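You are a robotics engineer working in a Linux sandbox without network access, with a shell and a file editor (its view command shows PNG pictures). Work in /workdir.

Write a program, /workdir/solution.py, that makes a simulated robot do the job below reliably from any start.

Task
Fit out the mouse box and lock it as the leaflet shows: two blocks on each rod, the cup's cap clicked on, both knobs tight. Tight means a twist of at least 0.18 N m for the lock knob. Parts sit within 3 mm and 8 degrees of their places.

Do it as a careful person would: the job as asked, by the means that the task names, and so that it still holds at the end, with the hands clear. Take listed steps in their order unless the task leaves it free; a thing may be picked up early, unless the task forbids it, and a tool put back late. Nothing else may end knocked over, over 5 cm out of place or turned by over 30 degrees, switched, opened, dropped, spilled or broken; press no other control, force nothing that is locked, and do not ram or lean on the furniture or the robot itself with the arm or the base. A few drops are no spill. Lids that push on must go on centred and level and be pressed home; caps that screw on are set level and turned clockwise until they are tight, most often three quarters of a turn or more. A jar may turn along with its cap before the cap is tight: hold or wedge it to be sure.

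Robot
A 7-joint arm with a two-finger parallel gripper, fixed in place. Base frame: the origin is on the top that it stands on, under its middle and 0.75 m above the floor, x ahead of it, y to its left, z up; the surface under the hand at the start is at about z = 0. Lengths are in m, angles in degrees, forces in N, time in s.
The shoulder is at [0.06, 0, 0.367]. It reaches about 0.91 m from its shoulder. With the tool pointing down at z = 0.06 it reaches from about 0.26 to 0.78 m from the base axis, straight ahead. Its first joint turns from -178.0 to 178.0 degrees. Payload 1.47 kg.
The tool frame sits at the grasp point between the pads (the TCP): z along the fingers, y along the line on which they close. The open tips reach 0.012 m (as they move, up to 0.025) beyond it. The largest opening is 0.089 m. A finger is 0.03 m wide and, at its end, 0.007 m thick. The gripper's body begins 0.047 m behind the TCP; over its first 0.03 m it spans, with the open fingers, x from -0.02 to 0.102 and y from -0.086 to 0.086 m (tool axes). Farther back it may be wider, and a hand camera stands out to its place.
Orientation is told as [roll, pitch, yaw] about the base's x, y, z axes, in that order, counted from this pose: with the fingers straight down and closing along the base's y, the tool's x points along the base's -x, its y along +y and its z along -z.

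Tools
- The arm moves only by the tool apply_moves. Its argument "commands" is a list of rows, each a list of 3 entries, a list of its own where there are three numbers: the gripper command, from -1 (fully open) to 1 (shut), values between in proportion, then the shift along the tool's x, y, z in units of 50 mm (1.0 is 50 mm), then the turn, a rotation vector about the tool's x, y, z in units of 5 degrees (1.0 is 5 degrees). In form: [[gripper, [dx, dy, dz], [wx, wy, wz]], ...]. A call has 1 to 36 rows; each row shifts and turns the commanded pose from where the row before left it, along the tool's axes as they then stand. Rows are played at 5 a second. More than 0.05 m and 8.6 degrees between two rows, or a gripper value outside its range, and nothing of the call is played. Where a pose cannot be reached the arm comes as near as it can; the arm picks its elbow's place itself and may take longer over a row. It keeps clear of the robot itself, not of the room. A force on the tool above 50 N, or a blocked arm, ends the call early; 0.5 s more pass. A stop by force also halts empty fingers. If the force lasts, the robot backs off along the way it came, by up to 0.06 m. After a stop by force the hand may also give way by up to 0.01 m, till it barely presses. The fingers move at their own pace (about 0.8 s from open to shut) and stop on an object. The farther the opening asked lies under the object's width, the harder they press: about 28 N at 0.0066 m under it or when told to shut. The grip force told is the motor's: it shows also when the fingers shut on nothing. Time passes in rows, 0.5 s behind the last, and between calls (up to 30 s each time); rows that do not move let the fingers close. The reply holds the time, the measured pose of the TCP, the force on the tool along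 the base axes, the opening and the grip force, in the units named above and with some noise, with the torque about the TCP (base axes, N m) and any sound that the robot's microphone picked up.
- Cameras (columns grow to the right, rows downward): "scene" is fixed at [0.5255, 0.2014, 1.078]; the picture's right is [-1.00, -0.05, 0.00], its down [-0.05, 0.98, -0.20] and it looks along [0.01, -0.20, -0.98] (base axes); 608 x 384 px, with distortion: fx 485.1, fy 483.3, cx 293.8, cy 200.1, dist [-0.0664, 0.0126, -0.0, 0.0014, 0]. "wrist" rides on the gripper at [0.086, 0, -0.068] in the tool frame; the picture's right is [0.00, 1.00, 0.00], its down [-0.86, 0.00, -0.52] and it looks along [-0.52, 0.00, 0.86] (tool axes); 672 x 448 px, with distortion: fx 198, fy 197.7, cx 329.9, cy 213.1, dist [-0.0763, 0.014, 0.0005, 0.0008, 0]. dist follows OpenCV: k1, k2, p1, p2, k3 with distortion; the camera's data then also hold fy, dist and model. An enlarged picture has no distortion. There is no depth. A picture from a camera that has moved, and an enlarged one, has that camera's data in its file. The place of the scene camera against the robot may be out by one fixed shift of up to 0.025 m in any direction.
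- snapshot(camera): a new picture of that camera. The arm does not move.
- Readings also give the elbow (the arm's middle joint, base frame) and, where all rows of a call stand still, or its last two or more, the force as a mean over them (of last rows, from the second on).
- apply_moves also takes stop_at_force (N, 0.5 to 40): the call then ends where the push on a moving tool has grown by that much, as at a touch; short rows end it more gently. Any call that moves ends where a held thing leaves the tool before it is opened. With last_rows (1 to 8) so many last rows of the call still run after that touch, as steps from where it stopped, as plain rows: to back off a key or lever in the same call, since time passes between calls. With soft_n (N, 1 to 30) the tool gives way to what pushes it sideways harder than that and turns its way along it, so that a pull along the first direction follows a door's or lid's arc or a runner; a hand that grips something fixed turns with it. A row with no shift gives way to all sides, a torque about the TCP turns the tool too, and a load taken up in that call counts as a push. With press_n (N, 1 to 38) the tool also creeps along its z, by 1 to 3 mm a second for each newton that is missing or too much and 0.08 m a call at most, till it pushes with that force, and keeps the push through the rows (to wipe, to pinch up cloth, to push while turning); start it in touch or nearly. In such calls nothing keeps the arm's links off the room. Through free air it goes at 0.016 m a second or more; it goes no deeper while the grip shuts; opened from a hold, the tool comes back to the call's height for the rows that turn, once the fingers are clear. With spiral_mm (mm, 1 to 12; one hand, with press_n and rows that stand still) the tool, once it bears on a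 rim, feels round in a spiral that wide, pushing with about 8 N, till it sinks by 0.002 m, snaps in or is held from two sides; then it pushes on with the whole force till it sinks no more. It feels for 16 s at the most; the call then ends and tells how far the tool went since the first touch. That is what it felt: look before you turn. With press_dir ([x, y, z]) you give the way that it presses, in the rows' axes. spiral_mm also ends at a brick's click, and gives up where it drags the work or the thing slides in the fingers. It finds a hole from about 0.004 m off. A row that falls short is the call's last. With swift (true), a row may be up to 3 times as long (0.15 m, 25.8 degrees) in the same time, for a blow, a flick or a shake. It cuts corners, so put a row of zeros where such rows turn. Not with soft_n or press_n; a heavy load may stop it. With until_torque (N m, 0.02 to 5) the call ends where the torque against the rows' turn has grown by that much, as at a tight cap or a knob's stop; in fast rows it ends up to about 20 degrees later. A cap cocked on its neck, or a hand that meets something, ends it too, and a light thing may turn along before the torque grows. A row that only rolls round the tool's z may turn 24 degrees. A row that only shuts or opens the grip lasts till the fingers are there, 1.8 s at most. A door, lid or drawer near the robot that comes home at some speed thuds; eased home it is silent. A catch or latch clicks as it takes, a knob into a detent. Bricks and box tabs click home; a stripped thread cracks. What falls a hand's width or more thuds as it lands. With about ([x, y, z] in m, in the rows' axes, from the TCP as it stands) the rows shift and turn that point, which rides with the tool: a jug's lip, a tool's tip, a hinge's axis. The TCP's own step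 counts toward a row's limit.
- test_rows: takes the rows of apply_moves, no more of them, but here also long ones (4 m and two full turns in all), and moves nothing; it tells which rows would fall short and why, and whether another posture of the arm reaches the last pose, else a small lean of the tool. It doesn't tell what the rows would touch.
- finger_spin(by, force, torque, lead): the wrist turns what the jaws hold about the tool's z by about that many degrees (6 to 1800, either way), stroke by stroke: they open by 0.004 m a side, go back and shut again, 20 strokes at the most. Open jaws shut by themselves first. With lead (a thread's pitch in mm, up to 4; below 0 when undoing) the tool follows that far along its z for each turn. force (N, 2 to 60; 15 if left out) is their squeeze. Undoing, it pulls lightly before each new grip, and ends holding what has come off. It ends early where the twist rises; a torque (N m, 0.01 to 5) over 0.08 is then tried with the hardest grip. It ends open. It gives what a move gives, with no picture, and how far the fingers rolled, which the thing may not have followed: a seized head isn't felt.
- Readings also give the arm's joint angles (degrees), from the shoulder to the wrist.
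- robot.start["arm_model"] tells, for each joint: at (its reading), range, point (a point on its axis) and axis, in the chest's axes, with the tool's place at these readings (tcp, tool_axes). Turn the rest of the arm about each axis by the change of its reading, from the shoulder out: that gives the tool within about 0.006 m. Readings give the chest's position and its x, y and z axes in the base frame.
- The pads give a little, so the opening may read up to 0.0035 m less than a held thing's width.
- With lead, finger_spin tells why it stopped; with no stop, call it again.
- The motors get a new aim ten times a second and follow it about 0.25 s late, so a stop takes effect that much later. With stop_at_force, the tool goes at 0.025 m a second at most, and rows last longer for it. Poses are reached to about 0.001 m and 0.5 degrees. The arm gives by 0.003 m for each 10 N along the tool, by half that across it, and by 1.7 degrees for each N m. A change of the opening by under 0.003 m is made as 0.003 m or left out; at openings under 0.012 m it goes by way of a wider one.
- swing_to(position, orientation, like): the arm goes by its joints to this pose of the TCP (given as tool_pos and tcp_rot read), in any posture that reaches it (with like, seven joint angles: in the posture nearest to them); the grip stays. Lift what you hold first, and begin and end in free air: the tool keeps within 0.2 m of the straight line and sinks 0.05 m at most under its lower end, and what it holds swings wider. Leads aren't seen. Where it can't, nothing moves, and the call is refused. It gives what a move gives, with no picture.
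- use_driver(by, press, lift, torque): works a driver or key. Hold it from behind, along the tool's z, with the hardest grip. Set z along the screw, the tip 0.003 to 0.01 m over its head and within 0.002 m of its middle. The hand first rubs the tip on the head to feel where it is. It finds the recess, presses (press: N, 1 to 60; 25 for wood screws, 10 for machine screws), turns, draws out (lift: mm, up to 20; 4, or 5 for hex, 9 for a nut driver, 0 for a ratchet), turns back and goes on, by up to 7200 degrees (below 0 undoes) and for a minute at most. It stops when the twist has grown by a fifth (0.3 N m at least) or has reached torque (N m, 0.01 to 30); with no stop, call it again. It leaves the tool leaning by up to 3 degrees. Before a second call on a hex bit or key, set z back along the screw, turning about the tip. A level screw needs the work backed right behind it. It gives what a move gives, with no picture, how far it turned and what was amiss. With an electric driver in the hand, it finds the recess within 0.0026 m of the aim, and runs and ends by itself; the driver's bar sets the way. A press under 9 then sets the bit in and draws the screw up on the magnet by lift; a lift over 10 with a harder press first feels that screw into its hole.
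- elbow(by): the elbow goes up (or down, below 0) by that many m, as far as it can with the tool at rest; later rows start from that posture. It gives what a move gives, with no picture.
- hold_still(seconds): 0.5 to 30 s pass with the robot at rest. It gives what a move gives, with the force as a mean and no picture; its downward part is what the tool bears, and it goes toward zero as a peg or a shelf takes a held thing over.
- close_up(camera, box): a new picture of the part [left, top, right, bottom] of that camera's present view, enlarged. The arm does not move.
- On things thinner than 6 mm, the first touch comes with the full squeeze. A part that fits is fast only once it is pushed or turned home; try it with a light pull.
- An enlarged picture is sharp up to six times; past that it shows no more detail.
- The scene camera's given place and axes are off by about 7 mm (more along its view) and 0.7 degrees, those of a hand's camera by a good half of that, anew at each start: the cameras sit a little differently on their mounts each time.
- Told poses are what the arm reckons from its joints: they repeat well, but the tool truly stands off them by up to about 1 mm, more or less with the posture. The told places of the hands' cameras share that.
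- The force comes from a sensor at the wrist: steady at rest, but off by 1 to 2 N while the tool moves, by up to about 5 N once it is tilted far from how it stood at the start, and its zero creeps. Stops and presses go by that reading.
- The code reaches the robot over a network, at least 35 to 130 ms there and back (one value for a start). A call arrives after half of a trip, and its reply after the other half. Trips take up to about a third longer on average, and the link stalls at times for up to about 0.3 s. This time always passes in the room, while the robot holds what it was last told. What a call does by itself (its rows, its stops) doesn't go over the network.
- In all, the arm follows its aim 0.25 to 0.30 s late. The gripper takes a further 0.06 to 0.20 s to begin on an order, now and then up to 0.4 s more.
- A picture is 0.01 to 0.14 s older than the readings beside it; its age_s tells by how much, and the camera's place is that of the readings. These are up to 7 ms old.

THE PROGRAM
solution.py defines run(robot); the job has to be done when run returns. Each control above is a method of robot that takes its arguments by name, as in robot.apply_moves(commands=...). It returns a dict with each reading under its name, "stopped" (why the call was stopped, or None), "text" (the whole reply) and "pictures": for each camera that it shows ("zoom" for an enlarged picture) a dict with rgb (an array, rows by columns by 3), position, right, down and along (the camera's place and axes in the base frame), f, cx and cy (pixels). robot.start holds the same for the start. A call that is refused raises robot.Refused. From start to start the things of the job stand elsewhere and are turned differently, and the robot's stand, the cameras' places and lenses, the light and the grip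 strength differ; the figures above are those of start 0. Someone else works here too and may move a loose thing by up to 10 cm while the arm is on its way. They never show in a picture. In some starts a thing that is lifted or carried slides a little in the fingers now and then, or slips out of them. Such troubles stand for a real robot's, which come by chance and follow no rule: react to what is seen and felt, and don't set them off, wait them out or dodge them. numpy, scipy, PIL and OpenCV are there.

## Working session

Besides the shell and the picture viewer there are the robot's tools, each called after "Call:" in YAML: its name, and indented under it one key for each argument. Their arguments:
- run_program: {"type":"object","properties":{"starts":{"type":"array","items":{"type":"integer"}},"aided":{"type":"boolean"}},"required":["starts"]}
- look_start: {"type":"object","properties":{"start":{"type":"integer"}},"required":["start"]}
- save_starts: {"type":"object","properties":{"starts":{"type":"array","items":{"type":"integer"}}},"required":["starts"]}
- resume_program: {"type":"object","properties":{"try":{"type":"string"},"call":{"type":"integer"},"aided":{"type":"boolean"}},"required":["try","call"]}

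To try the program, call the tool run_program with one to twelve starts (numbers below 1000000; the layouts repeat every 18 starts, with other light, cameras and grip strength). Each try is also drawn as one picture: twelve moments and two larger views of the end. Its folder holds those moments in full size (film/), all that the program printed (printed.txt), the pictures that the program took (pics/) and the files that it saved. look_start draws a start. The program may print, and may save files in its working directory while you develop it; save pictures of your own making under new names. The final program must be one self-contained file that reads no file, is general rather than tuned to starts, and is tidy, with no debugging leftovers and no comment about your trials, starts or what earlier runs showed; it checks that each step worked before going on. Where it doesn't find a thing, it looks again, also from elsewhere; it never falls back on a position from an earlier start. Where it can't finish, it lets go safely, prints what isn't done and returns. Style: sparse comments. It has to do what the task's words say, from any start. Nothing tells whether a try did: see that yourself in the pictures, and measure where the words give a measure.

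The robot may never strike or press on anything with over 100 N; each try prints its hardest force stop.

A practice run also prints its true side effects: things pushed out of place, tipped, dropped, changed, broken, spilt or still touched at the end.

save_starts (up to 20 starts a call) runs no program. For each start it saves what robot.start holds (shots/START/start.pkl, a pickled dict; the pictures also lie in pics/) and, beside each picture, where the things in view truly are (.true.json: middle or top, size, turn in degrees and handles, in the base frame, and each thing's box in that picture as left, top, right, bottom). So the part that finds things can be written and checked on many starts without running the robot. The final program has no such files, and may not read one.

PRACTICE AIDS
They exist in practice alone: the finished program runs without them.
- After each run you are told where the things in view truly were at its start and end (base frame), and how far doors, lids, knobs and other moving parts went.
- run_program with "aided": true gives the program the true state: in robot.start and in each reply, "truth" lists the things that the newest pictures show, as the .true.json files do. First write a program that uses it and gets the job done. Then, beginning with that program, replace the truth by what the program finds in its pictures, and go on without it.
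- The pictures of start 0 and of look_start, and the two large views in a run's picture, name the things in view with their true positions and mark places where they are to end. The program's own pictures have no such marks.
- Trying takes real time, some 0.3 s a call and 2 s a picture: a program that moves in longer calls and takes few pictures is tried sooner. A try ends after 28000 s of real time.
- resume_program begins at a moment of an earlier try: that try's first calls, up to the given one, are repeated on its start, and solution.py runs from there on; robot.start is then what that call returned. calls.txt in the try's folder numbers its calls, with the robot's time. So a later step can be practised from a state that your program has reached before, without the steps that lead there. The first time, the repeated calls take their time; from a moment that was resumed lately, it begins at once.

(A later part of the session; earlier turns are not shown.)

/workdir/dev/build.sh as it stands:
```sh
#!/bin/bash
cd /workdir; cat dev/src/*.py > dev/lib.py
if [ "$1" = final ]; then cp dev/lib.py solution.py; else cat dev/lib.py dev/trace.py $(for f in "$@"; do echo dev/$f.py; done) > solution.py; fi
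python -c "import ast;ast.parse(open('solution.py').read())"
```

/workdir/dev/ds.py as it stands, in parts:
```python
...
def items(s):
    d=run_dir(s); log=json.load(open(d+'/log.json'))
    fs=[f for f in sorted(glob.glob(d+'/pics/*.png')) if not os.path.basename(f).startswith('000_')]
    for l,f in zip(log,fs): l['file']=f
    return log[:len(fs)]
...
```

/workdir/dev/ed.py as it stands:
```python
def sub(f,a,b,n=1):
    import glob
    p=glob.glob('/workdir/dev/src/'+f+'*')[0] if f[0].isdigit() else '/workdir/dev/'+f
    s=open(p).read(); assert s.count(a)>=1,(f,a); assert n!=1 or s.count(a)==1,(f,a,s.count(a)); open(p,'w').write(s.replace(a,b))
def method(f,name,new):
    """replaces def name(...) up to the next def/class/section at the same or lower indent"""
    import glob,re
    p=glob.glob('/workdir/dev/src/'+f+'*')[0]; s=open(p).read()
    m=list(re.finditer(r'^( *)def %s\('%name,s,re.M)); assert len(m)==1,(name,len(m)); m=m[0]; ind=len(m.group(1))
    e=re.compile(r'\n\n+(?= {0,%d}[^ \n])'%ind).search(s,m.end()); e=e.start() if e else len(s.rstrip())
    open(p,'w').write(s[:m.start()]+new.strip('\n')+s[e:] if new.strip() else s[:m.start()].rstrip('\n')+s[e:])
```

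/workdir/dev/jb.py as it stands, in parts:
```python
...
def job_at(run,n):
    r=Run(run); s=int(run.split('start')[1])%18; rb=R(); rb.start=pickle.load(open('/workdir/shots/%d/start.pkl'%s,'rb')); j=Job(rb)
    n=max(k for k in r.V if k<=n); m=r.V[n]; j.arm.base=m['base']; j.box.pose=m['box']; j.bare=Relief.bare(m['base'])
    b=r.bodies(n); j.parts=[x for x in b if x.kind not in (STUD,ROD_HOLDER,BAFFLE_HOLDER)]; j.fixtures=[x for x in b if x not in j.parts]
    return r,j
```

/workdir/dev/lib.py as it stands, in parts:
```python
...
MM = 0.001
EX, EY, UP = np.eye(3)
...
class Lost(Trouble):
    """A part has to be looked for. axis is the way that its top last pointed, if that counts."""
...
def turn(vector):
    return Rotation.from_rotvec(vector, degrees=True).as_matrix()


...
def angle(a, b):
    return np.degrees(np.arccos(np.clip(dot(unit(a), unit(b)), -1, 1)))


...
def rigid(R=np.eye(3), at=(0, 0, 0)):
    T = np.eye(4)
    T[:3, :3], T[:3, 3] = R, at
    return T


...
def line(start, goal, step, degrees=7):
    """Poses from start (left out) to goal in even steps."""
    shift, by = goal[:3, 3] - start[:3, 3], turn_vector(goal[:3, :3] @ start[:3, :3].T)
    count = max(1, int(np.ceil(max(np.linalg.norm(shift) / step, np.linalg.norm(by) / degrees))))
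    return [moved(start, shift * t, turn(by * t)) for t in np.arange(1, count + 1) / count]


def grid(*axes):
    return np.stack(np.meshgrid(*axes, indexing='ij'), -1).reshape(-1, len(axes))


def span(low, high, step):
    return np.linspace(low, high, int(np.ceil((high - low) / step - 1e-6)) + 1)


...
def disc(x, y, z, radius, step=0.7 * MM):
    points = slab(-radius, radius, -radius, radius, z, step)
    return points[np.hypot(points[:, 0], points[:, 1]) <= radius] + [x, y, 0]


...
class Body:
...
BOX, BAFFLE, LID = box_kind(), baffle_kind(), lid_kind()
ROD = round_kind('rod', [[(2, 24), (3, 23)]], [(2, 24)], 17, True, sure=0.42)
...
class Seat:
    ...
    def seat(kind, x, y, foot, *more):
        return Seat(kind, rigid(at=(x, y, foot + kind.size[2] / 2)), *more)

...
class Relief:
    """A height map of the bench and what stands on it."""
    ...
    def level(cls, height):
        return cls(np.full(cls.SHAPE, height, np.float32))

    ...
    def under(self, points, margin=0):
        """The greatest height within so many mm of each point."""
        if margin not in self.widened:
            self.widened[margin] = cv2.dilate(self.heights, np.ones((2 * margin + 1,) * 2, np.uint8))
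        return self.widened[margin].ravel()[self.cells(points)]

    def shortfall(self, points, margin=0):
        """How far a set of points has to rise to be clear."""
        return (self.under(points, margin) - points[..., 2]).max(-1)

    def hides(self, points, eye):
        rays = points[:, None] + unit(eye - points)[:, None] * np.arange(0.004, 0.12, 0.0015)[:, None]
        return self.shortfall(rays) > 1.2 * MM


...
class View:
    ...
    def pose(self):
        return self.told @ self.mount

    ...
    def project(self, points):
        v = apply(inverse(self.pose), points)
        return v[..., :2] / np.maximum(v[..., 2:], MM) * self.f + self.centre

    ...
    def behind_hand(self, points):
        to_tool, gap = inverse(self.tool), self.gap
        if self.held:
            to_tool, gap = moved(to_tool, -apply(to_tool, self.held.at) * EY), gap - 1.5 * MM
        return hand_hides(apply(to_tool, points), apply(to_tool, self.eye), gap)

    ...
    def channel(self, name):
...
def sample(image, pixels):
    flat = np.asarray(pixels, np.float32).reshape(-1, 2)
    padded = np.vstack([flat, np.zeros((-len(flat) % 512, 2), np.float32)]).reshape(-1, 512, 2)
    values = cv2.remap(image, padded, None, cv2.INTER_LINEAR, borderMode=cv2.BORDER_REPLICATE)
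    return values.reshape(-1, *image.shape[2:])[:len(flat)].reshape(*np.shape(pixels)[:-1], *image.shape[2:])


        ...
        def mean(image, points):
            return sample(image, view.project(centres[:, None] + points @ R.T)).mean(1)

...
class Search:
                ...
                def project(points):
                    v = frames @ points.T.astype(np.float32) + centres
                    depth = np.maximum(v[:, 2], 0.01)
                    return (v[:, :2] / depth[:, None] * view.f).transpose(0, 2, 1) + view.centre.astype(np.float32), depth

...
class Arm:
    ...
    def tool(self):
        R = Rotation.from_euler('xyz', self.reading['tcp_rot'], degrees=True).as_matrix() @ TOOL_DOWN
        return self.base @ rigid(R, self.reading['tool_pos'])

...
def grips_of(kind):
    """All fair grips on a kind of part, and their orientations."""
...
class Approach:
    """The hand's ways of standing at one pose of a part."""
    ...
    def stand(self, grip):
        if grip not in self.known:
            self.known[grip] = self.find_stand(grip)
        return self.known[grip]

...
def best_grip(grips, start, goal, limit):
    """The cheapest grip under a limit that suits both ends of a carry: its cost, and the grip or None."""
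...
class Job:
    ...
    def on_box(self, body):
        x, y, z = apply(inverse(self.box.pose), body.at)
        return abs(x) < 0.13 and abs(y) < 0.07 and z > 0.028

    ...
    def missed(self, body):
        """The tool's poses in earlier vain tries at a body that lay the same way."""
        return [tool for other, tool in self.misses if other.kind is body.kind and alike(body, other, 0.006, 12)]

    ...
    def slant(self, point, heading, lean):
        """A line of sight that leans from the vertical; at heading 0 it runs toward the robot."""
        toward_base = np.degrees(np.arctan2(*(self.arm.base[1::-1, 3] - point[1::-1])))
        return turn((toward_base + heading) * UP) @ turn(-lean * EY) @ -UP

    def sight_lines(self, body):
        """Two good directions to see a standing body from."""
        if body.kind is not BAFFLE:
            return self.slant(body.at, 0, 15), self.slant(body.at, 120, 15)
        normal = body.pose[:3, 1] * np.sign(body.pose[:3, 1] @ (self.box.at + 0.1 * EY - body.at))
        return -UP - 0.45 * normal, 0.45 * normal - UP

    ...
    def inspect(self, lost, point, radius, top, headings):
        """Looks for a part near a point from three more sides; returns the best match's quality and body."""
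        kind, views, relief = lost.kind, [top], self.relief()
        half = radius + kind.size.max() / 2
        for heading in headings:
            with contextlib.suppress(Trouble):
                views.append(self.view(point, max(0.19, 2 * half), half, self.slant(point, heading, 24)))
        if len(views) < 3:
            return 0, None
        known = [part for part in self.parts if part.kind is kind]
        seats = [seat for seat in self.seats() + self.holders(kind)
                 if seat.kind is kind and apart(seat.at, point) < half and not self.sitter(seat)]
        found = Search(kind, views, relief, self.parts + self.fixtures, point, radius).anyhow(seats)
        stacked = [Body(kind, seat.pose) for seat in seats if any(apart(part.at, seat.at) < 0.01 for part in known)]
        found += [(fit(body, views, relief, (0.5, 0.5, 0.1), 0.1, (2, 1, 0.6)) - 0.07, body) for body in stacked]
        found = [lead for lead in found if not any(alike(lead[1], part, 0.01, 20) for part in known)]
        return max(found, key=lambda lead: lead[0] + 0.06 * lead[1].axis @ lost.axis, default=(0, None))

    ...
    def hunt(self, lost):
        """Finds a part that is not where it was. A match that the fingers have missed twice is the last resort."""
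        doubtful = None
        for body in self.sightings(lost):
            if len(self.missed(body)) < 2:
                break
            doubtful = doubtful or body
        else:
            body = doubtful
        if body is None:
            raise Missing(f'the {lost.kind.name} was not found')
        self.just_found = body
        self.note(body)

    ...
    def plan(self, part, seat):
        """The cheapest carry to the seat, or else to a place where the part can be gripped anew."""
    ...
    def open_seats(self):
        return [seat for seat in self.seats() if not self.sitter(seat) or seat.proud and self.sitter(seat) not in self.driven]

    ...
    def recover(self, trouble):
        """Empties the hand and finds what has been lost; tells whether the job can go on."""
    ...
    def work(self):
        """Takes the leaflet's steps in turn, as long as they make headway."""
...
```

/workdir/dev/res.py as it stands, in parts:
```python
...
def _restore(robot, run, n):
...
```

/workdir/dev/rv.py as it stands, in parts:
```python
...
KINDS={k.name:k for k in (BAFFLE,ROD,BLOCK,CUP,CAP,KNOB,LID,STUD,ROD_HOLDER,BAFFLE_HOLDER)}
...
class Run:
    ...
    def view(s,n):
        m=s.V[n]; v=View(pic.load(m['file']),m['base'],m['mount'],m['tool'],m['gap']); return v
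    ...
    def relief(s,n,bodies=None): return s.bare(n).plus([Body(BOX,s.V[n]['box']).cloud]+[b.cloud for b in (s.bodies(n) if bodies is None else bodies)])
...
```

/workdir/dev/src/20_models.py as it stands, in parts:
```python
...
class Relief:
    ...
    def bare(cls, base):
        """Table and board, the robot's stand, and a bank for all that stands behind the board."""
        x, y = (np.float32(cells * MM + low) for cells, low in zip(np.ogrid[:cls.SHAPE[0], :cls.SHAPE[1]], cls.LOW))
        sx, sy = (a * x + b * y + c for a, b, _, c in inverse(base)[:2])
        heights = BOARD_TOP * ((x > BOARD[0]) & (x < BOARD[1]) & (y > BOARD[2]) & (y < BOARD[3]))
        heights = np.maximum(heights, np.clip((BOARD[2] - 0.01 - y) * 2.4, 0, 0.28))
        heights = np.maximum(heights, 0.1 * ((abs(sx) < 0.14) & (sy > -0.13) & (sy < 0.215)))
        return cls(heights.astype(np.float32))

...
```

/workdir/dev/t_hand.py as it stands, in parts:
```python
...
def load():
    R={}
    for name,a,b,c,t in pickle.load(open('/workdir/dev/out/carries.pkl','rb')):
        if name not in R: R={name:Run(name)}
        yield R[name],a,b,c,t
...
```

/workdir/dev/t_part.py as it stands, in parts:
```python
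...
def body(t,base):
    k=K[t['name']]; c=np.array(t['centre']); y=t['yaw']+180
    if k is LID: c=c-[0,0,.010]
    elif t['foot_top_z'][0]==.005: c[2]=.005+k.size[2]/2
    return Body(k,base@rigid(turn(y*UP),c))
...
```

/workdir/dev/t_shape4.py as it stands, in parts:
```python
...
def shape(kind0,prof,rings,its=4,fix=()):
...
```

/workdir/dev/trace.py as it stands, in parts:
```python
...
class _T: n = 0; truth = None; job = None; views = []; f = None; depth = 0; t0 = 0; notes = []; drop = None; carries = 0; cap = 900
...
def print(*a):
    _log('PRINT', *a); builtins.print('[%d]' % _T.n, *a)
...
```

View /workdir/dev/out/a.png

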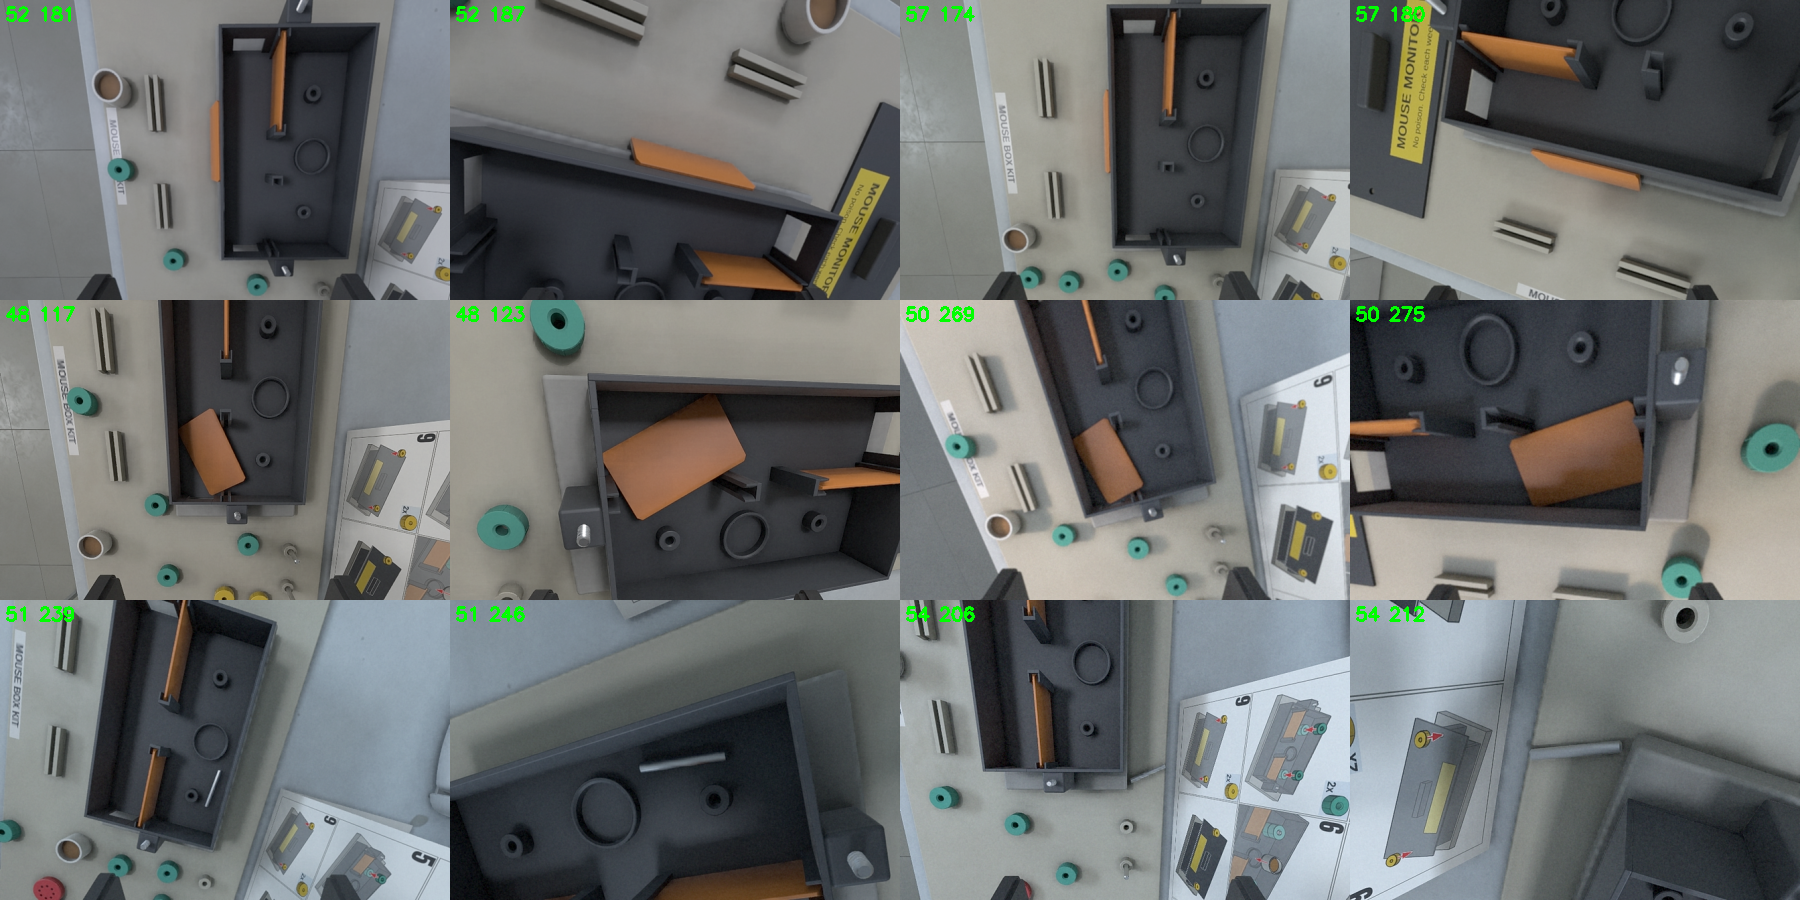

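```bash
cd /workdir && sed -n '/^114 /,/^156 /p' runs/031_start48/log.txt | grep -v "look ->\|best ->" | sed 's/J \[[^]]*\] el [0-9.]*//' | cut -c1-175 | grep -v "apply [0-9]*  .*gap 88.[89] *$" | head -40;  sed -n '/^266 /,/^329 /p' runs/031_start50/log.txt | grep  "drag\|hunt\|press_n" | sed 's/J \[[^]]*\] el [0-9.]*//' | cut -c1-175
```

```text
114   16   . apply 12  [-64.4  12.5 157.6] F [-0.1, -0.9, -0.6] gap 0.0  ['mean force: [-0.22, -0.9, -0.59]']
114   16  PRINT the baffle slipped out
114   16  hunt ('baffle', array([-64.4,  12.5, 157.6]))
117   17   inspect ('baffle', array([-59.4,  28.2,  40.5]), 0.045)
126   21   inspect -> 0.85 baffle [-59.9  28.1  40.9] tilt 72.3 err [-0.6 -1.   1.2] tilt 72
126   21   note -> baffle [-59.9  28.1  40.9] tilt 72.3 err [-0.6 -1.   1.2] tilt 72
126   21  hunt -> baffle [-59.9  28.1  40.9] tilt 72.3 err [-0.6 -1.   1.2] tilt 72
126   23  fetch baffle [-59.9  28.1  40.9] tilt 72.3 err [-0.6 -1.   1.2] tilt 72
127   26   reachable -> cost 8.2 to [ 61.7 150.2  29.4] w 84 in hand [-16.    0.   26.3] lean 22 open 89/89
132   26   . apply 13 {'stop_at_force': 8} [-48.6   6.1  59.3] F [0.2, 0.4, -0.1] gap 88.8  
133   26   . apply 1  [-50.1   0.8  62.5] F [-0.5, -9.8, 9.5] gap 71.3  ['mean force: [-0.25, -5.21, 5.19]']
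134   26   . apply 1  [-50.    0.6  62.5] F [-0.1, 0.3, 0.1] gap 88.8  ['mean force: [0.02, 0.08, 0.36]']
135   26  PRINT the baffle was not between the fingers
135   26  hunt ('baffle', array([-59.9,  28.1,  40.9]))
138   27   inspect ('baffle', array([-58.6,  28.3,  40.5]), 0.045)
147   30   inspect -> 0.84 baffle [-59.5  28.2  42.1] tilt 73.1 err [-1.  -0.1  2.4] tilt 73
147   30   note -> baffle [-59.5  28.2  42.1] tilt 73.1 err [-1.  -0.1  2.4] tilt 73
147   30  hunt -> baffle [-59.5  28.2  42.1] tilt 73.1 err [-1.  -0.1  2.4] tilt 73
147   33  fetch baffle [-59.5  28.2  42.1] tilt 73.1 err [-1.  -0.1  2.4] tilt 73
148   35   reachable -> cost 9.7 to [ 61.7 150.2  29.4] w 84 in hand [12.   0.  25.3] lean 23 open 89/89
153   35   . apply 12 {'stop_at_force': 8} [-49.9   9.   60.9] F [-0.2, 0.0, -0.3] gap 88.8  
154   35   . apply 1  [-51.2   4.2  64.7] F [0.1, -8.8, 9.0] gap 71.3  ['mean force: [-0.45, -4.72, 5.79]']
155   35   . apply 1  [-51.1   4.   64.8] F [0.1, 0.0, -0.1] gap 88.3  ['mean force: [0.24, -0.01, 0.08]']
156   35   . apply 3  [-47.5  14.6 102. ] F [-0.1, 0.0, 0.1] gap 88.3  
266   62  hunt ('baffle', array([-63.8,  10.8, 166.9]))
278   67  hunt -> baffle [-61.6  33.2  39.5] tilt 79.2 err [0.2 0.8 1.5] tilt 77
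278   76   drag baffle [-61.6  33.2  39.5] tilt 79.2 err [0.2 0.8 1.5] tilt 77
285   79    . apply 3 {'press_n': 3.5} [-61.   33.5  63.6] F [-2.4, 0.6, 3.4] gap 0.0  ['mean force: [-2.24, 0.6, 3.11]']
286   79    . apply 5 {'press_n': 3.5, 'stop_at_force': 12} [-49.8  33.3  63.2] F [-2.6, 0.4, 2.9] gap 0.0  
287   79   drag -> [-49.6  33.2  39.5]
287   79  hunt ('baffle', array([-49.6,  33.2,  39.5]))
299   84  hunt -> baffle [-61.5  33.7  38. ] tilt 84.3 err [1.3 1.3 2. ] tilt 82
299   91   drag baffle [-61.5  33.7  38. ] tilt 84.3 err [1.3 1.3 2. ] tilt 82
306   94    . apply 3 {'press_n': 3.5} [-62.   33.5  62.9] F [-2.1, 0.4, 3.7] gap 0.0  ['mean force: [-1.78, 0.41, 3.16]']
307   94    . apply 4 {'press_n': 3.5, 'stop_at_force': 12} [-52.   37.6  61.6] F [-4.3, -0.4, 5.1] gap 0.0  
308   94   drag -> [-50.3  37.8  38. ]
308   94  hunt ('baffle', array([-50.3,  37.8,  38. ]))
320   99  hunt -> baffle [-62.1  34.7  33. ] tilt 90.0 err [ 0.7  2.3 -2. ] tilt 85
320  105   drag baffle [-62.1  34.7  33. ] tilt 90.0 err [ 0.7  2.3 -2. ] tilt 85
327  109    . apply 3 {'press_n': 3.5} [-61.2  35.2  61.2] F [-3.6, 0.3, 5.4] gap 0.0  ['mean force: [-2.93, 0.43, 4.19]']
328  109    . apply 4 {'press_n': 3.5, 'stop_at_force': 12} [-57.9  34.8  61.1] F [-0.4, 0.3, -0.3] gap 0.0  ["stopped in row 3: the force on the tool changed by as much as wa
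```

```bash
cd /workdir && sed -n '/^236 /,/^393 /p' runs/031_start51/log.txt | grep  "drag\|hunt ->\|press_n" | sed 's/J \[[^]]*\] el [0-9.]*//' | cut -c1-175; echo; sed -n '/^203 /,/^400 /p' runs/031_start54/log.txt | grep  "drag\|hunt ->\|press_n" | sed 's/J \[[^]]*\] el [0-9.]*//' | cut -c1-175
```

```text
259   53  hunt -> rod [-52.  -52.3  32.5] tilt 90.0 err [-0.2 -0.5 -0.6] tilt 90
259   60   drag rod [-52.  -52.3  32.5] tilt 90.0 err [-0.2 -0.5 -0.6] tilt 90
266   65    . apply 3 {'press_n': 3.5} [-45.2 -39.6  59. ] F [-0.4, -0.6, 4.4] gap 0.0  ['mean force: [-0.25, -0.38, 3.39]']
267   65    . apply 5 {'press_n': 3.5, 'stop_at_force': 12} [-47.3 -26.4  57.7] F [0.3, 0.2, 0.8] gap 0.0  
268   65   drag -> [-50.  -40.4  32.5]
290   75  hunt -> rod [-52.2 -50.4  29.6] tilt 81.9 err [-1.1 -0.7 -3.5] tilt 90
290   81   drag rod [-52.2 -50.4  29.6] tilt 81.9 err [-1.1 -0.7 -3.5] tilt 90
297   85    . apply 3 {'press_n': 3.5} [-39.  -44.8  59.1] F [-2.3, -0.1, 5.1] gap 0.0  ['mean force: [-1.6, 0.07, 3.76]']
298   85    . apply 4 {'press_n': 3.5, 'stop_at_force': 12} [-50.3 -40.   59.1] F [0.7, 1.2, 2.6] gap 0.0  
299   85   drag -> [-63.5 -46.2  29.6]
321   94  hunt -> rod [-62.1 -46.9  32.5] tilt 90.0 err [-0.4 -0.8 -0.6] tilt 90
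321  100   drag rod [-62.1 -46.9  32.5] tilt 90.0 err [-0.4 -0.8 -0.6] tilt 90
328  104    . apply 3 {'press_n': 3.5} [-50.  -45.5  59.7] F [-0.7, -1.2, 5.5] gap 0.0  ['mean force: [-0.5, -0.77, 3.31]']
329  104    . apply 5 {'press_n': 3.5, 'stop_at_force': 12} [-39.4 -45.8  59.1] F [0.0, -1.6, 1.5] gap 0.0  
330  104   drag -> [-50.1 -46.9  32.5]
353  113  hunt -> rod [-58.7 -44.6  32.5] tilt 90.0 err [-0.5 -0.7 -0.6] tilt 90
353  119   drag rod [-58.7 -44.6  32.5] tilt 90.0 err [-0.5 -0.7 -0.6] tilt 90
360  123    . apply 3 {'press_n': 3.5} [-45.5 -38.1  59.3] F [-2.0, -0.5, 4.9] gap 0.0  ['mean force: [-1.71, -0.26, 3.68]']
361  123    . apply 4 {'press_n': 3.5, 'stop_at_force': 12} [-34.9 -37.7  59.1] F [-2.9, -0.9, 5.3] gap 0.0  
362  123   drag -> [-46.7 -44.6  32.5]
384  132  hunt -> rod [-51.1 -45.4  32.5] tilt 90.0 err [-0.7 -0.7 -0.6] tilt 90
384  137   drag rod [-51.1 -45.4  32.5] tilt 90.0 err [-0.7 -0.7 -0.6] tilt 90
391  142    . apply 3 {'press_n': 3.5} [-32.4 -45.6  59.1] F [-2.2, -0.1, 4.8] gap 0.0  ['mean force: [-1.66, -0.05, 3.74]']
392  142    . apply 5 {'press_n': 3.5, 'stop_at_force': 12} [-43.3 -36.8  59.1] F [0.1, 1.1, 3.4] gap 0.0  

215   37  hunt -> rod [-115.9 -101.     8. ] tilt 90.0 err [-0.7  1.3  0.1] tilt 90
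257   60  hunt -> rod [-115.8 -101.     8.1] tilt 90.0 err [-0.6  1.4  0.2] tilt 90
257   68   drag rod [-115.8 -101.     8.1] tilt 90.0 err [-0.6  1.4  0.2] tilt 90
264   75    . apply 3 {'press_n': 3.5} [-115.2 -101.    34.8] F [-1.3, 0.8, 5.3] gap 0.0  ['mean force: [-0.92, 0.6, 4.17]']
265   75    . apply 9 {'press_n': 3.5, 'stop_at_force': 12} [-128.1 -101.5   34.7] F [0.9, -1.4, 3.5] gap 0.0  
266   75   drag -> [-127.8 -101.     8.1]
287   84  hunt -> rod [-116.1 -101.     8.1] tilt 90.0 err [-0.9  1.4  0.2] tilt 90
287   91   drag rod [-116.1 -101.     8.1] tilt 90.0 err [-0.9  1.4  0.2] tilt 90
294   97    . apply 3 {'press_n': 3.5} [-115.3 -100.1   34.8] F [-0.4, -0.2, 4.4] gap 0.0  ['mean force: [-0.19, -0.15, 3.46]']
295   97    . apply 16 {'press_n': 3.5, 'stop_at_force': 12} [-162.6 -100.6   28.9] F [1.5, -0.1, 2.4] gap 0.0  
296   97   drag -> [-164.1 -101.     8.1]
309  102  hunt -> rod [-125.9 -105.8    8. ] tilt 90.0 err [-0.7  0.6  0.1] tilt 90
309  110   drag rod [-125.9 -105.8    8. ] tilt 90.0 err [-0.7  0.6  0.1] tilt 90
316  117    . apply 3 {'press_n': 3.5} [-125.2 -106.4   34.7] F [0.0, 0.6, 4.6] gap 0.0  ['mean force: [0.07, 0.54, 3.48]']
317  117    . apply 9 {'press_n': 3.5, 'stop_at_force': 12} [-136.6 -106.8   34.8] F [0.9, -1.5, 5.8] gap 0.0  
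318  117   drag -> [-137.9 -105.8    8. ]
339  126  hunt -> rod [-128.3 -106.3    8.1] tilt 90.0 err [-1.1  1.   0.2] tilt 90
339  133   drag rod [-128.3 -106.3    8.1] tilt 90.0 err [-1.1  1.   0.2] tilt 90
345  139    . apply 3 {'press_n': 3.5} [-121.7 -112.2   34.7] F [-1.6, 0.4, 5.4] gap 0.0  ['mean force: [-1.08, 0.37, 4.2]']
346  139    . apply 17 {'press_n': 3.5, 'stop_at_force': 12} [-160.3  -83.7   29. ] F [0.4, 0.0, 2.3] gap 0.0  
347  139   drag -> [-165.1  -75.5    8.1]
359  144  hunt -> rod [-132.9 -107.6    8. ] tilt 90.0 err [-0.7  0.8  0.1] tilt 90
359  151   drag rod [-132.9 -107.6    8. ] tilt 90.0 err [-0.7  0.8  0.1] tilt 90
366  156    . apply 3 {'press_n': 3.5} [-131.6 -113.6   34.9] F [0.5, 0.3, 4.2] gap 0.0  ['mean force: [0.06, 0.15, 3.64]']
367  156    . apply 17 {'press_n': 3.5, 'stop_at_force': 12} [-151.5  -84.8   33.7] F [-2.6, 0.6, 3.1] gap 0.0  ["stopped in row 14: the force on the tool changed by as much a
368  156   drag -> [-156.9  -66.     8. ]
382  161  hunt -> rod [-133.3 -108.2    8.1] tilt 90.0 err [-0.1  1.2  0.2] tilt 90
382  168   drag rod [-133.3 -108.2    8.1] tilt 90.0 err [-0.1  1.2  0.2] tilt 90
389  174    . apply 3 {'press_n': 3.5} [-133.9 -101.    35.4] F [0.2, -0.4, 2.3] gap 0.0  ['mean force: [-0.03, 0.92, 3.41]']
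390  174    . apply 4 {'press_n': 3.5, 'stop_at_force': 12} [-144.8 -105.7   35. ] F [-0.7, 0.5, 3.4] gap 0.0  
391  174   drag -> [-144.6 -112.3    8.1]
```

```bash
cd /workdir && cat dev/jb.py; sed -n '/^215 /,/^236 /p' runs/031_start54/log.txt | grep -v "look ->\|best ->" | sed 's/J \[[^]]*\] el [0-9.]*//' | cut -c1-175 | head -20; sed -n '/^604 /,/^703 /p' runs/031_start54/log.txt | grep "reachable\|hunt ->\|PRINT" | cut -c1-170
```

```text
import sys; sys.path.insert(0,'/workdir/dev')
from rv import *
class R: pass
def job_at(run,n):
    r=Run(run); s=int(run.split('start')[1])%18; rb=R(); rb.start=pickle.load(open('/workdir/shots/%d/start.pkl'%s,'rb')); j=Job(rb)
    n=max(k for k in r.V if k<=n); m=r.V[n]; j.arm.base=m['base']; j.box.pose=m['box']; j.bare=Relief.bare(m['base'])
    b=r.bodies(n); j.parts=[x for x in b if x.kind not in (STUD,ROD_HOLDER,BAFFLE_HOLDER)]; j.fixtures=[x for x in b if x not in j.parts]
    return r,j
215   37   inspect -> 0.87 rod [-115.9 -101.     8. ] tilt 90.0 err [-0.7  1.3  0.1] tilt 90
215   37   note -> rod [-115.9 -101.     8. ] tilt 90.0 err [-0.7  1.3  0.1] tilt 90
215   37  hunt -> rod [-115.9 -101.     8. ] tilt 90.0 err [-0.7  1.3  0.1] tilt 90
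215   40  fetch rod [-240.1  -74.    28.9] tilt 0.0 err [-0.9  1.3  0. ] tilt 0
216   41   reachable -> cost 0.0 to [ 64.5 -30.1  54.4] w 6 in hand [ 0.   0.  30.7] lean 0 open 18/18
217   41   . apply 5  [-240.6  -73.8  109.9] F [-0.3, -0.5, -0.1] gap 40.0  
218   41   refit -> 0.77 rod [-238.8  -74.4   28.9] tilt 0.1 err [ 0.4  1.  -0. ] tilt 0
219   41   reachable -> cost 0.0 to [ 64.5 -30.1  54.4] w 6 in hand [ 0.   0.  30.7] lean 0 open 18/18
220   41   . apply 2  [-238.6  -74.1  104.2] F [0.1, -0.3, 0.4] gap 18.0  
221   41   . apply 1  [-238.7  -73.8  104.2] F [0.2, -0.2, 0.3] gap 18.0  
222   41   . apply 1  [-239.3  -74.9  103.8] F [0.1, -0.3, 0.1] gap 18.0  
223   41   . apply 13 {'stop_at_force': 8} [-238.6  -75.1   60.2] F [0.2, 0.0, 0.1] gap 18.0  
224   41   . apply 1  [-238.6  -74.6   60.2] F [-0.4, -2.3, -0.2] gap 6.1  ['mean force: [-0.1, -1.2, -0.01]']
225   41   look_in_hand -> True 0.47 hand [-1.1 -0.8 30.5] axis [ -0.4  -0.1 -57.3] rod [-239.6  -73.7   29.7] tilt 0.3 err [-0.4  0.7  0.8] tilt 1
226   41   . apply 4  [-238.5  -74.3   75.5] F [0.0, -0.6, -0.1] gap 6.1  
226   41  deliver rod
227   41   . apply 23  [ 66.7 -30.5 119.8] F [0.1, -0.6, 0.3] gap 6.1  
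228   41   look_in_hand -> True 0.88 hand [-1.3 -1.  30.4] axis [ -0.2   0.  -57.3] rod [ 65.1 -30.   89.4] tilt 0.0 err [-0.7  0.4  0.5] tilt 0
228   41   track_box -> [-0.3 -0.2 -0.2] 0.07 q 0.82
228   41   mouth -> [0. 0. 0.]
604  268  PRINT the rod could not be gripped where it lay
626  278  hunt -> rod [-151.1 -111.3    8. ] tilt 90.0 err [-0.9  1.1  0.1] tilt 90
627  285   reachable -> cost 17.1 to [-240.  180.    8.] w 6 in hand [ 2.   0.  22.7] lean 0 open 18/18
643  286  PRINT the rod was set down to be gripped anew
655  291  hunt -> rod [-241.1  181.6    8. ] tilt 90.0 err [-2.   0.9  0.1] tilt 90
656  296   reachable -> cost 13.4 to [-240.1  -74.    28.9] w 6 in hand [ 4.   0.  29.5] lean 40 open 18/18
676  297   reachable -> cost 0.2 to [-65.3 -30.5  54.8] w 6 in hand [ 0.   0.  30.7] lean 0 open 18/18
679  297   reachable -> cost 0.1 to [-65.3 -30.5  54.8] w 6 in hand [ 0.   0.  30.7] lean 0 open 18/18
688  298  PRINT the rod slipped out
701  303  hunt -> rod [-226.3 -125.5    8.1] tilt 90.0 err [-0.1  0.8  0.2] tilt 90
701  303  PRINT GIVEN UP ('rod', -1, 0)
```

```bash
cd /workdir && export OMP_NUM_THREADS=1 OPENBLAS_NUM_THREADS=1; cat > dev/t_why.py <<'EOF'
import sys; sys.path.insert(0,'/workdir/dev')
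from jb import *
run,n,kind=sys.argv[1],int(sys.argv[2]),KINDS[sys.argv[3]]
r,j=job_at(run,n); part=[p for p in j.parts if p.kind is kind and p.tilt>10][0]; print(part.at*1e3,part.pose[:3,2],'base',j.arm.base[:3,3])
grips,ways=grips_of(kind)
for name,rel in (('all',j.relief(part)),('nobank',Relief(np.where(np.arange(900)[None]*MM-0.45<-0.125,0,j.relief(part).heights).astype(np.float32))),('bare',j.bare)):
    a=Approach(j.arm,kind,part.pose,rel,ways); c,g=best_grip(grips,a,a,60)
    print(name,c/2,g and (g.width,g.cost,a.stand(g).tool[:3,:3].round(2).T.tolist(),a.stand(g).tool[:3,3]*1e3))
p=j.plan(part,j.open_seats()[0]); print(p.cost,p.seat and p.seat.at)
EOF
python dev/t_why.py 031_start54 250 rod;python dev/t_why.py 031_start54 228 rod; python dev/rv.py 031_start54 206 209 215 plain
```

```text
[-115.94 -101.03    8.05] [ 0.41 -0.91 -0.  ] base [-0.56  0.13 -0.  ]
all 30.0 None
nobank 1.9274700991127376 (np.float64(0.006), np.float64(2.5457554892715675), [[0.4, -0.9, -0.17], [-0.91, -0.41, 0.0], [-0.07, 0.16, -0.98]], array([-111.73, -110.5 ,   32.28]))
bare 2.4959566238755544 (np.float64(0.006), np.float64(2.3889112329748357), [[-0.4, 0.9, -0.17], [0.91, 0.41, -0.0], [0.07, -0.16, -0.98]], array([-117.68,  -97.12,   32.34]))
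28 NoneTraceback (most recent call last):
  File "/workdir/dev/t_why.py", line 4, in <module>
    r,j=job_at(run,n); part=[p for p in j.parts if p.kind is kind and p.tilt>10][0]; print(part.at*1e3,part.pose[:3,2],'base',j.arm.base[:3,3])
                            ~~~~~~~~~~~~~~~~~~~~~~~~~~~~~~~~~~~~~~~~~~~~~~~~~~~~^^^
IndexError: list index out of range
```

View /workdir/dev/out/a.png

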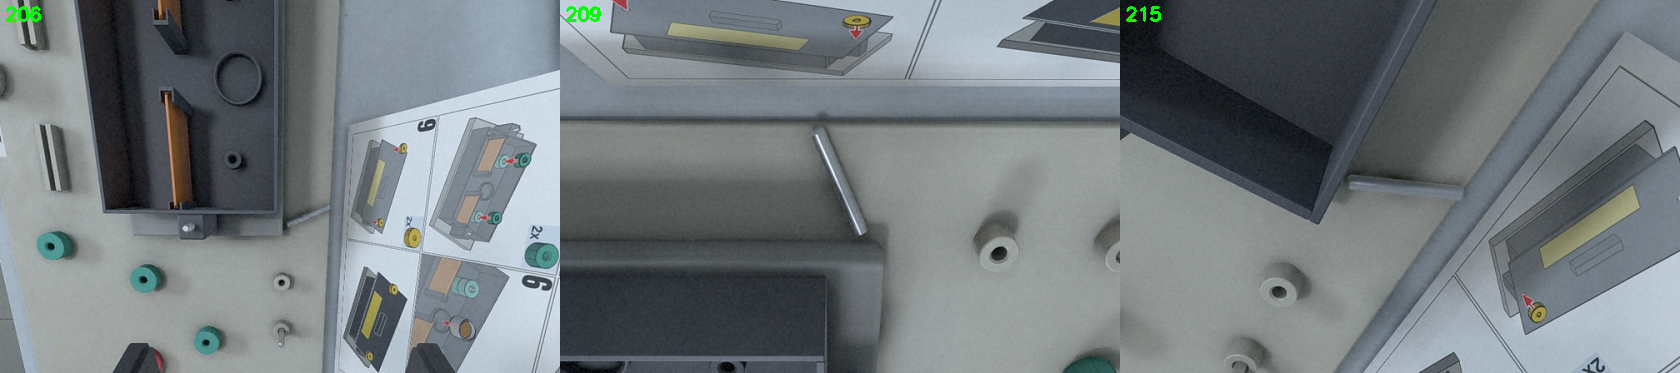

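```bash
cd /workdir && python - <<'EOF'
import json,glob,numpy as np
seen={}
for s in range(18):
    T=[]
    for f in glob.glob('shots/%d/pics/*.true.json'%s):
        t=json.load(open(f)); T+= t['things'] if isinstance(t,dict) else t
    box={0:(.565,-.135,0),1:(.495,.304,45),2:(.46,.269,45)}[0 if s in (0,6,7,14,17) else 2 if s in (2,12,13) else 1]
    a=np.radians(box[2]); R=np.array([[np.cos(a),np.sin(a)],[-np.sin(a),np.cos(a)]])
    for t in T:
        if any(k in t['name'] for k in ('bait','baffle','cup','cap','lid','knob','mouse box')) and 'lid' != t['name']: continue
        c=t.get('centre') or t.get('top'); p=R@(np.array(c[:2])-box[:2])
        if abs(p[0])<.6 and p[1]>-.5: seen.setdefault((t['name'],tuple((p*100).round().tolist()),round(c[2],2),tuple(t.get('size',()))),set()).add(s)
        if t['name']=='leaflet' and s==0: print(t)
for k,v in sorted(seen.items()): print(k,sorted(v))
EOF
```

```text
{'name': 'leaflet', 'centre': [0.325, -0.37, 0.133], 'size': [0.42, 0.193, 0.265], 'yaw': 180.0, 'tilt': 0, 'foot_top_z': [0.0, 0.265], 'box': [-11, -39, 326, 296]}
{'name': 'leaflet', 'centre': [0.325, -0.37, 0.133], 'size': [0.42, 0.193, 0.265], 'yaw': 180.0, 'tilt': 0, 'foot_top_z': [0.0, 0.265], 'box': [303, -5, 524, 101]}
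('blue cold water paddle', (8.0, -32.0), 0.2, ()) [0]
('blue cold water paddle', (8.0, -31.0), 0.2, ()) [3, 8, 9, 11, 12, 13, 16]
('grey and yellow cloth', (-14.0, -44.0), 0.01, ()) [8]
('leaflet', (-24.0, -24.0), 0.13, (0.42, 0.193, 0.265)) [0]
('leaflet', (-24.0, -23.0), 0.13, (0.42, 0.193, 0.265)) [1, 2, 3, 5, 8, 9, 11, 12, 16]
('old toothbrush', (-48.0, -5.0), 0.01, (0.19, 0.015, 0.017)) [1, 9, 15, 16]
('red hot water paddle', (19.0, -32.0), 0.2, ()) [12]
```

```bash
cd /workdir && export OMP_NUM_THREADS=1 OPENBLAS_NUM_THREADS=1; python - <<'EOF'
import sys; sys.path.insert(0,'/workdir/dev')
from rv import *
r=Run('031_start54'); ns=[n for n in r.V if n<60 and n>25]+[206,209,212,215,701,698,695,692]; ns=[n for n in ns if n in r.V]; vs=[r.view(n) for n in ns]; rel=Relief.level(-1)
res=[]
for y0 in np.arange(-.150,-.130,.002):
  for sl in np.arange(1.4,3.2,.1):
    P=grid(span(-.40,-.06,.002),[0],span(.01,.12,.002)); P[:,1]=y0-P[:,2]/sl
    S=[]
    for v in vs:
        px=v.project(P); ok=((px>4)&(px<np.array(v.rgb.shape[1::-1])-5)).all(-1); ok[ok]=~v.behind_hand(P[ok]); S.append((ok,sample(v.channel('grey'),px)))
    c=[]
    for (a,x),(b,y) in itertools.combinations(S,2):
        m=a&b
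        if m.sum()>800: c.append(np.corrcoef(x[m],y[m])[0,1])
    res.append((np.mean(c),y0,sl,len(c)))
print(np.array(sorted(res)[::-1][:5]).round(3).tolist())
EOF
```

```text
[[0.955, -0.134, 1.7, 20.0], [0.949, -0.136, 1.8, 20.0], [0.947, -0.136, 1.9, 20.0], [0.945, -0.132, 1.6, 20.0], [0.944, -0.138, 2.0, 20.0]]
```

```bash
cd /workdir && export OMP_NUM_THREADS=1 OPENBLAS_NUM_THREADS=1; sed -i 's/np.clip((BOARD\[2\] - 0.01 - y) \* 2.4, 0, 0.28)/np.clip((BOARD[2] - 0.011 - y) * 2, 0, 0.28)/' dev/src/20_models.py; dev/build.sh; python dev/t_why.py 031_start54 250 rod; python dev/t_why.py 031_start54 290 rod; python dev/t_why.py 031_start54 345 rod
```

```text
Traceback (most recent call last):
  File "/workdir/dev/t_why.py", line 4, in <module>
    r,j=job_at(run,n); part=[p for p in j.parts if p.kind is kind and p.tilt>10][0]; print(part.at*1e3,part.pose[:3,2],'base',j.arm.base[:3,3])
                            ~~~~~~~~~~~~~~~~~~~~~~~~~~~~~~~~~~~~~~~~~~~~~~~~~~~~^^^
IndexError: list index out of range
Traceback (most recent call last):
  File "/workdir/dev/t_why.py", line 4, in <module>
    r,j=job_at(run,n); part=[p for p in j.parts if p.kind is kind and p.tilt>10][0]; print(part.at*1e3,part.pose[:3,2],'base',j.arm.base[:3,3])
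                            ~~~~~~~~~~~~~~~~~~~~~~~~~~~~~~~~~~~~~~~~~~~~~~~~~~~~^^^
IndexError: list index out of range
Traceback (most recent call last):
  File "/workdir/dev/t_why.py", line 4, in <module>
    r,j=job_at(run,n); part=[p for p in j.parts if p.kind is kind and p.tilt>10][0]; print(part.at*1e3,part.pose[:3,2],'base',j.arm.base[:3,3])
                            ~~~~~~~~~~~~~~~~~~~~~~~~~~~~~~~~~~~~~~~~~~~~~~~~~~~~^^^
IndexError: list index out of range
```

```bash
cd /workdir && export OMP_NUM_THREADS=1 OPENBLAS_NUM_THREADS=1; python dev/t_why.py 031_start54 228 rod; cat > dev/t_map.py <<'EOF'
import sys; sys.path.insert(0,'/workdir/dev')
from jb import *
r,j=job_at(sys.argv[1],int(sys.argv[2])); j.parts=[p for p in j.parts if p.tilt<10]; kind=ROD
grips,ways=grips_of(kind); rel=j.relief(); rng=np.random.default_rng(0); im=cv2.cvtColor(np.uint8((rel.heights*2500).clip(0,255)),cv2.COLOR_GRAY2BGR); im=cv2.resize(im,None,fx=2,fy=2,interpolation=0)
n=0; ok=[]
while n<90:
    at=np.array([rng.uniform(-.3,.12),rng.uniform(-.134,.068),0]); at[2]=rel.under(at)+.003
    b=Body(kind,rigid(turn(rng.uniform(0,180)*UP)@turn(90*EX),at))
    if at[2]>.036 or rel.shortfall(b.cloud)>.0005 or not (at[1]<-.05 or at[0]>-.17): continue
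    n+=1; a=Approach(j.arm,kind,b.pose,rel,ways); c,g=best_grip(grips,a,a,40); ok.append((j.on_box(b),g is not None))
    e=[(((b.at+s*.024*b.pose[:3,2])[:2]-rel.LOW)/MM*2).astype(int)[::-1].tolist() for s in (1,-1)]; cv2.line(im,*e,(0,255,0) if g else (0,0,255),3)
ok=np.array(ok); print(ok[ok[:,0],1].mean(),ok[~ok[:,0],1].mean())
cv2.imwrite('dev/out/a.png',np.rot90(im[700:1750,560:1120]))
EOF
time python dev/t_map.py 031_start54 228
```

```text
[-115.94 -101.03    8.05] [ 0.41 -0.91 -0.  ] base [-0.56  0.13 -0.  ]
all 5.596589378182719 (np.float64(0.006), np.float64(2.2780081445501015), [[-0.4, 0.9, 0.17], [0.91, 0.41, -0.0], [-0.07, 0.16, -0.98]], array([-115.87, -101.19,   32.05]))
nobank 1.9274700991127376 (np.float64(0.006), np.float64(2.5457554892715675), [[0.4, -0.9, -0.17], [-0.91, -0.41, 0.0], [-0.07, 0.16, -0.98]], array([-111.73, -110.5 ,   32.28]))
bare 2.4688877727477463 (np.float64(0.006), np.float64(2.6995094793923635), [[0.4, -0.9, 0.17], [-0.91, -0.41, 0.0], [0.07, -0.16, -0.98]], array([-122.62,  -86.  ,   32.23]))
19.152501578421877 [-0.24  0.18  0.01]
0.2857142857142857 0.7454545454545455
real	3m30.011s
user	3m23.987s
sys	0m0.193s
```

View /workdir/dev/out/a.png

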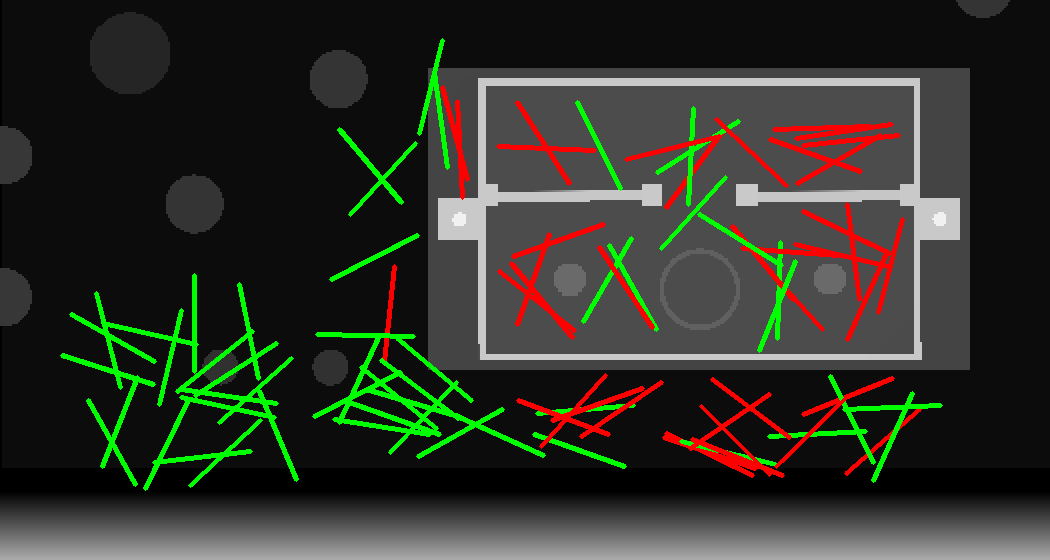

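```bash
cd /workdir && cat > dev/e1.py <<'EOF'
import sys; sys.path.insert(0,'/workdir/dev')
from ed import *
sub('60','''    def sight_lines(self, body):''','''    def open_slants(self, point, headings):
        """Slanting lines of sight near some headings, turned aside where something hides the point."""
        relief, around, slants = self.relief(), disc(*point, 0.0125, 0.005), []
        options = np.array([self.slant(point, heading, 24) for heading in range(0, 360, 15)])
        costs = np.array([relief.hides(around, point - 0.19 * option).mean() for option in options])
        for heading in headings:
            slants.append(options[np.argmin(costs + angle(options, self.slant(point, heading, 24)) / 110)])
            costs += angle(options, slants[-1]) < 20
        return slants

    def sight_lines(self, body):''')
sub('60','''        for heading in headings:
            with contextlib.suppress(Trouble):
                views.append(self.view(point, max(0.19, 2 * half), half, self.slant(point, heading, 24)))''','''        for direction in self.open_slants(point, headings):
            with contextlib.suppress(Trouble):
                views.append(self.view(point, max(0.19, 2 * half), half, direction))''')
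sub('60','if len(self.missed(body)) < 2:','if body.kind.colour or len(self.missed(body)) < 2:')
sub('60','A match that the fingers have missed twice is the last resort.','A colourless match that was missed twice is the last resort.')
EOF
python dev/e1.py; cat > dev/x1.py <<'EOF'
def run(robot):
    j = _restore(robot, '031_start52', 181); _T.cap = 200
    _open = Job.open_seats
    Job.open_seats = lambda s: [x for x in _open(s) if x.kind is BAFFLE]
    try:
        j.recover(Lost('lost', BAFFLE, np.array([-.0035, .0648, .15])))
        j.work()
    except Exception: builtins.print(traceback.format_exc()[-700:])
EOF
dev/build.sh res x1
```

```text
(no output)
```

Call:
save_starts:
  starts: [48,50,52,57]

```text
shots/48: start.pkl, pics/000_scene.true.json, pics/000_wrist.true.json
shots/50: start.pkl, pics/000_scene.true.json, pics/000_wrist.true.json
shots/52: start.pkl, pics/000_scene.true.json, pics/000_wrist.true.json
shots/57: start.pkl, pics/000_scene.true.json, pics/000_wrist.true.json
```

Call:
resume_program:
  try: "031_start52"
  call: 178
  aided: true

```text
start 52: the program ran to its end; ended at 365 s after 97 calls; force stops 0; side effects: none; picture: runs/033_start52/film.png
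truly, at the start (base frame, m): baffle middle [0.433, 0.454, 0.03], turned -135.0 degrees; bait rod middle [0.417, 0.12, 0.029], turned -135.0 degrees; bait block middle [0.355, 0.194, 0.013], turned -83.0 degrees; bait block middle [0.3, 0.305, 0.013], turned -154.0 degrees; baffle middle [0.345, 0.366, 0.03], turned -135.0 degrees; bait rod middle [0.378, 0.081, 0.029], turned -135.0 degrees; bait block middle [0.345, 0.434, 0.013], turned -41.0 degrees; bait block middle [0.279, 0.195, 0.013], turned 43.0 degrees; lure cup middle [0.411, 0.496, 0.018], turned 51.0 degrees; box lid middle [0.65, 0.509, 0.017], turned -45.0 degrees; lock knob middle [0.301, 0.07, 0.014], turned 40.0 degrees; lock knob middle [0.205, 0.089, 0.012], turned 71.0 degrees; vented cap middle [0.24, 0.148, 0.01], turned 42.0 degrees; mouse box kit board middle [0.463, 0.336, 0.01], turned -135.0 degrees; mouse box middle [0.495, 0.304, 0.051], turned -135.0 degrees
truly, at the end (base frame, m): baffle middle [0.441, 0.267, 0.056], turned -135.0 degrees; bait rod middle [0.417, 0.12, 0.029], turned -135.0 degrees; bait block middle [0.355, 0.194, 0.013], turned -83.0 degrees; bait block middle [0.3, 0.305, 0.013], turned -154.0 degrees; baffle middle [0.532, 0.358, 0.056], turned -135.0 degrees; bait rod middle [0.378, 0.081, 0.029], turned -135.0 degrees; bait block middle [0.345, 0.434, 0.013], turned -41.0 degrees; bait block middle [0.279, 0.194, 0.013], turned 43.0 degrees; lure cup middle [0.411, 0.496, 0.018], turned 51.0 degrees; box lid middle [0.65, 0.509, 0.017], turned -45.0 degrees; lock knob middle [0.301, 0.07, 0.014], turned 40.0 degrees; lock knob middle [0.205, 0.089, 0.012], turned 71.0 degrees; vented cap middle [0.24, 0.148, 0.01], turned 42.0 degrees; mouse box middle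 [0.495, 0.304, 0.051], turned -135.0 degrees; mouse box kit board middle [0.463, 0.336, 0.01], turned -135.0 degrees; leaflet middle [0.491, -0.032, 0.133], turned -135.0 degrees
truly, parts that move: blue cold water paddle turns from 0 (shut) to 20 (open) degrees: -0 at the start, -0 to -0 on the way, -0 at the end; spray bottle trigger turns from 0 (shut) to 20 (open) degrees: -0 at the start, -0 to -0 on the way, -0 at the end; red hot water paddle turns from 0 (shut) to 20 (open) degrees: -0 at the start, -0 to -0 on the way, -0 at the end
[1] lost
```

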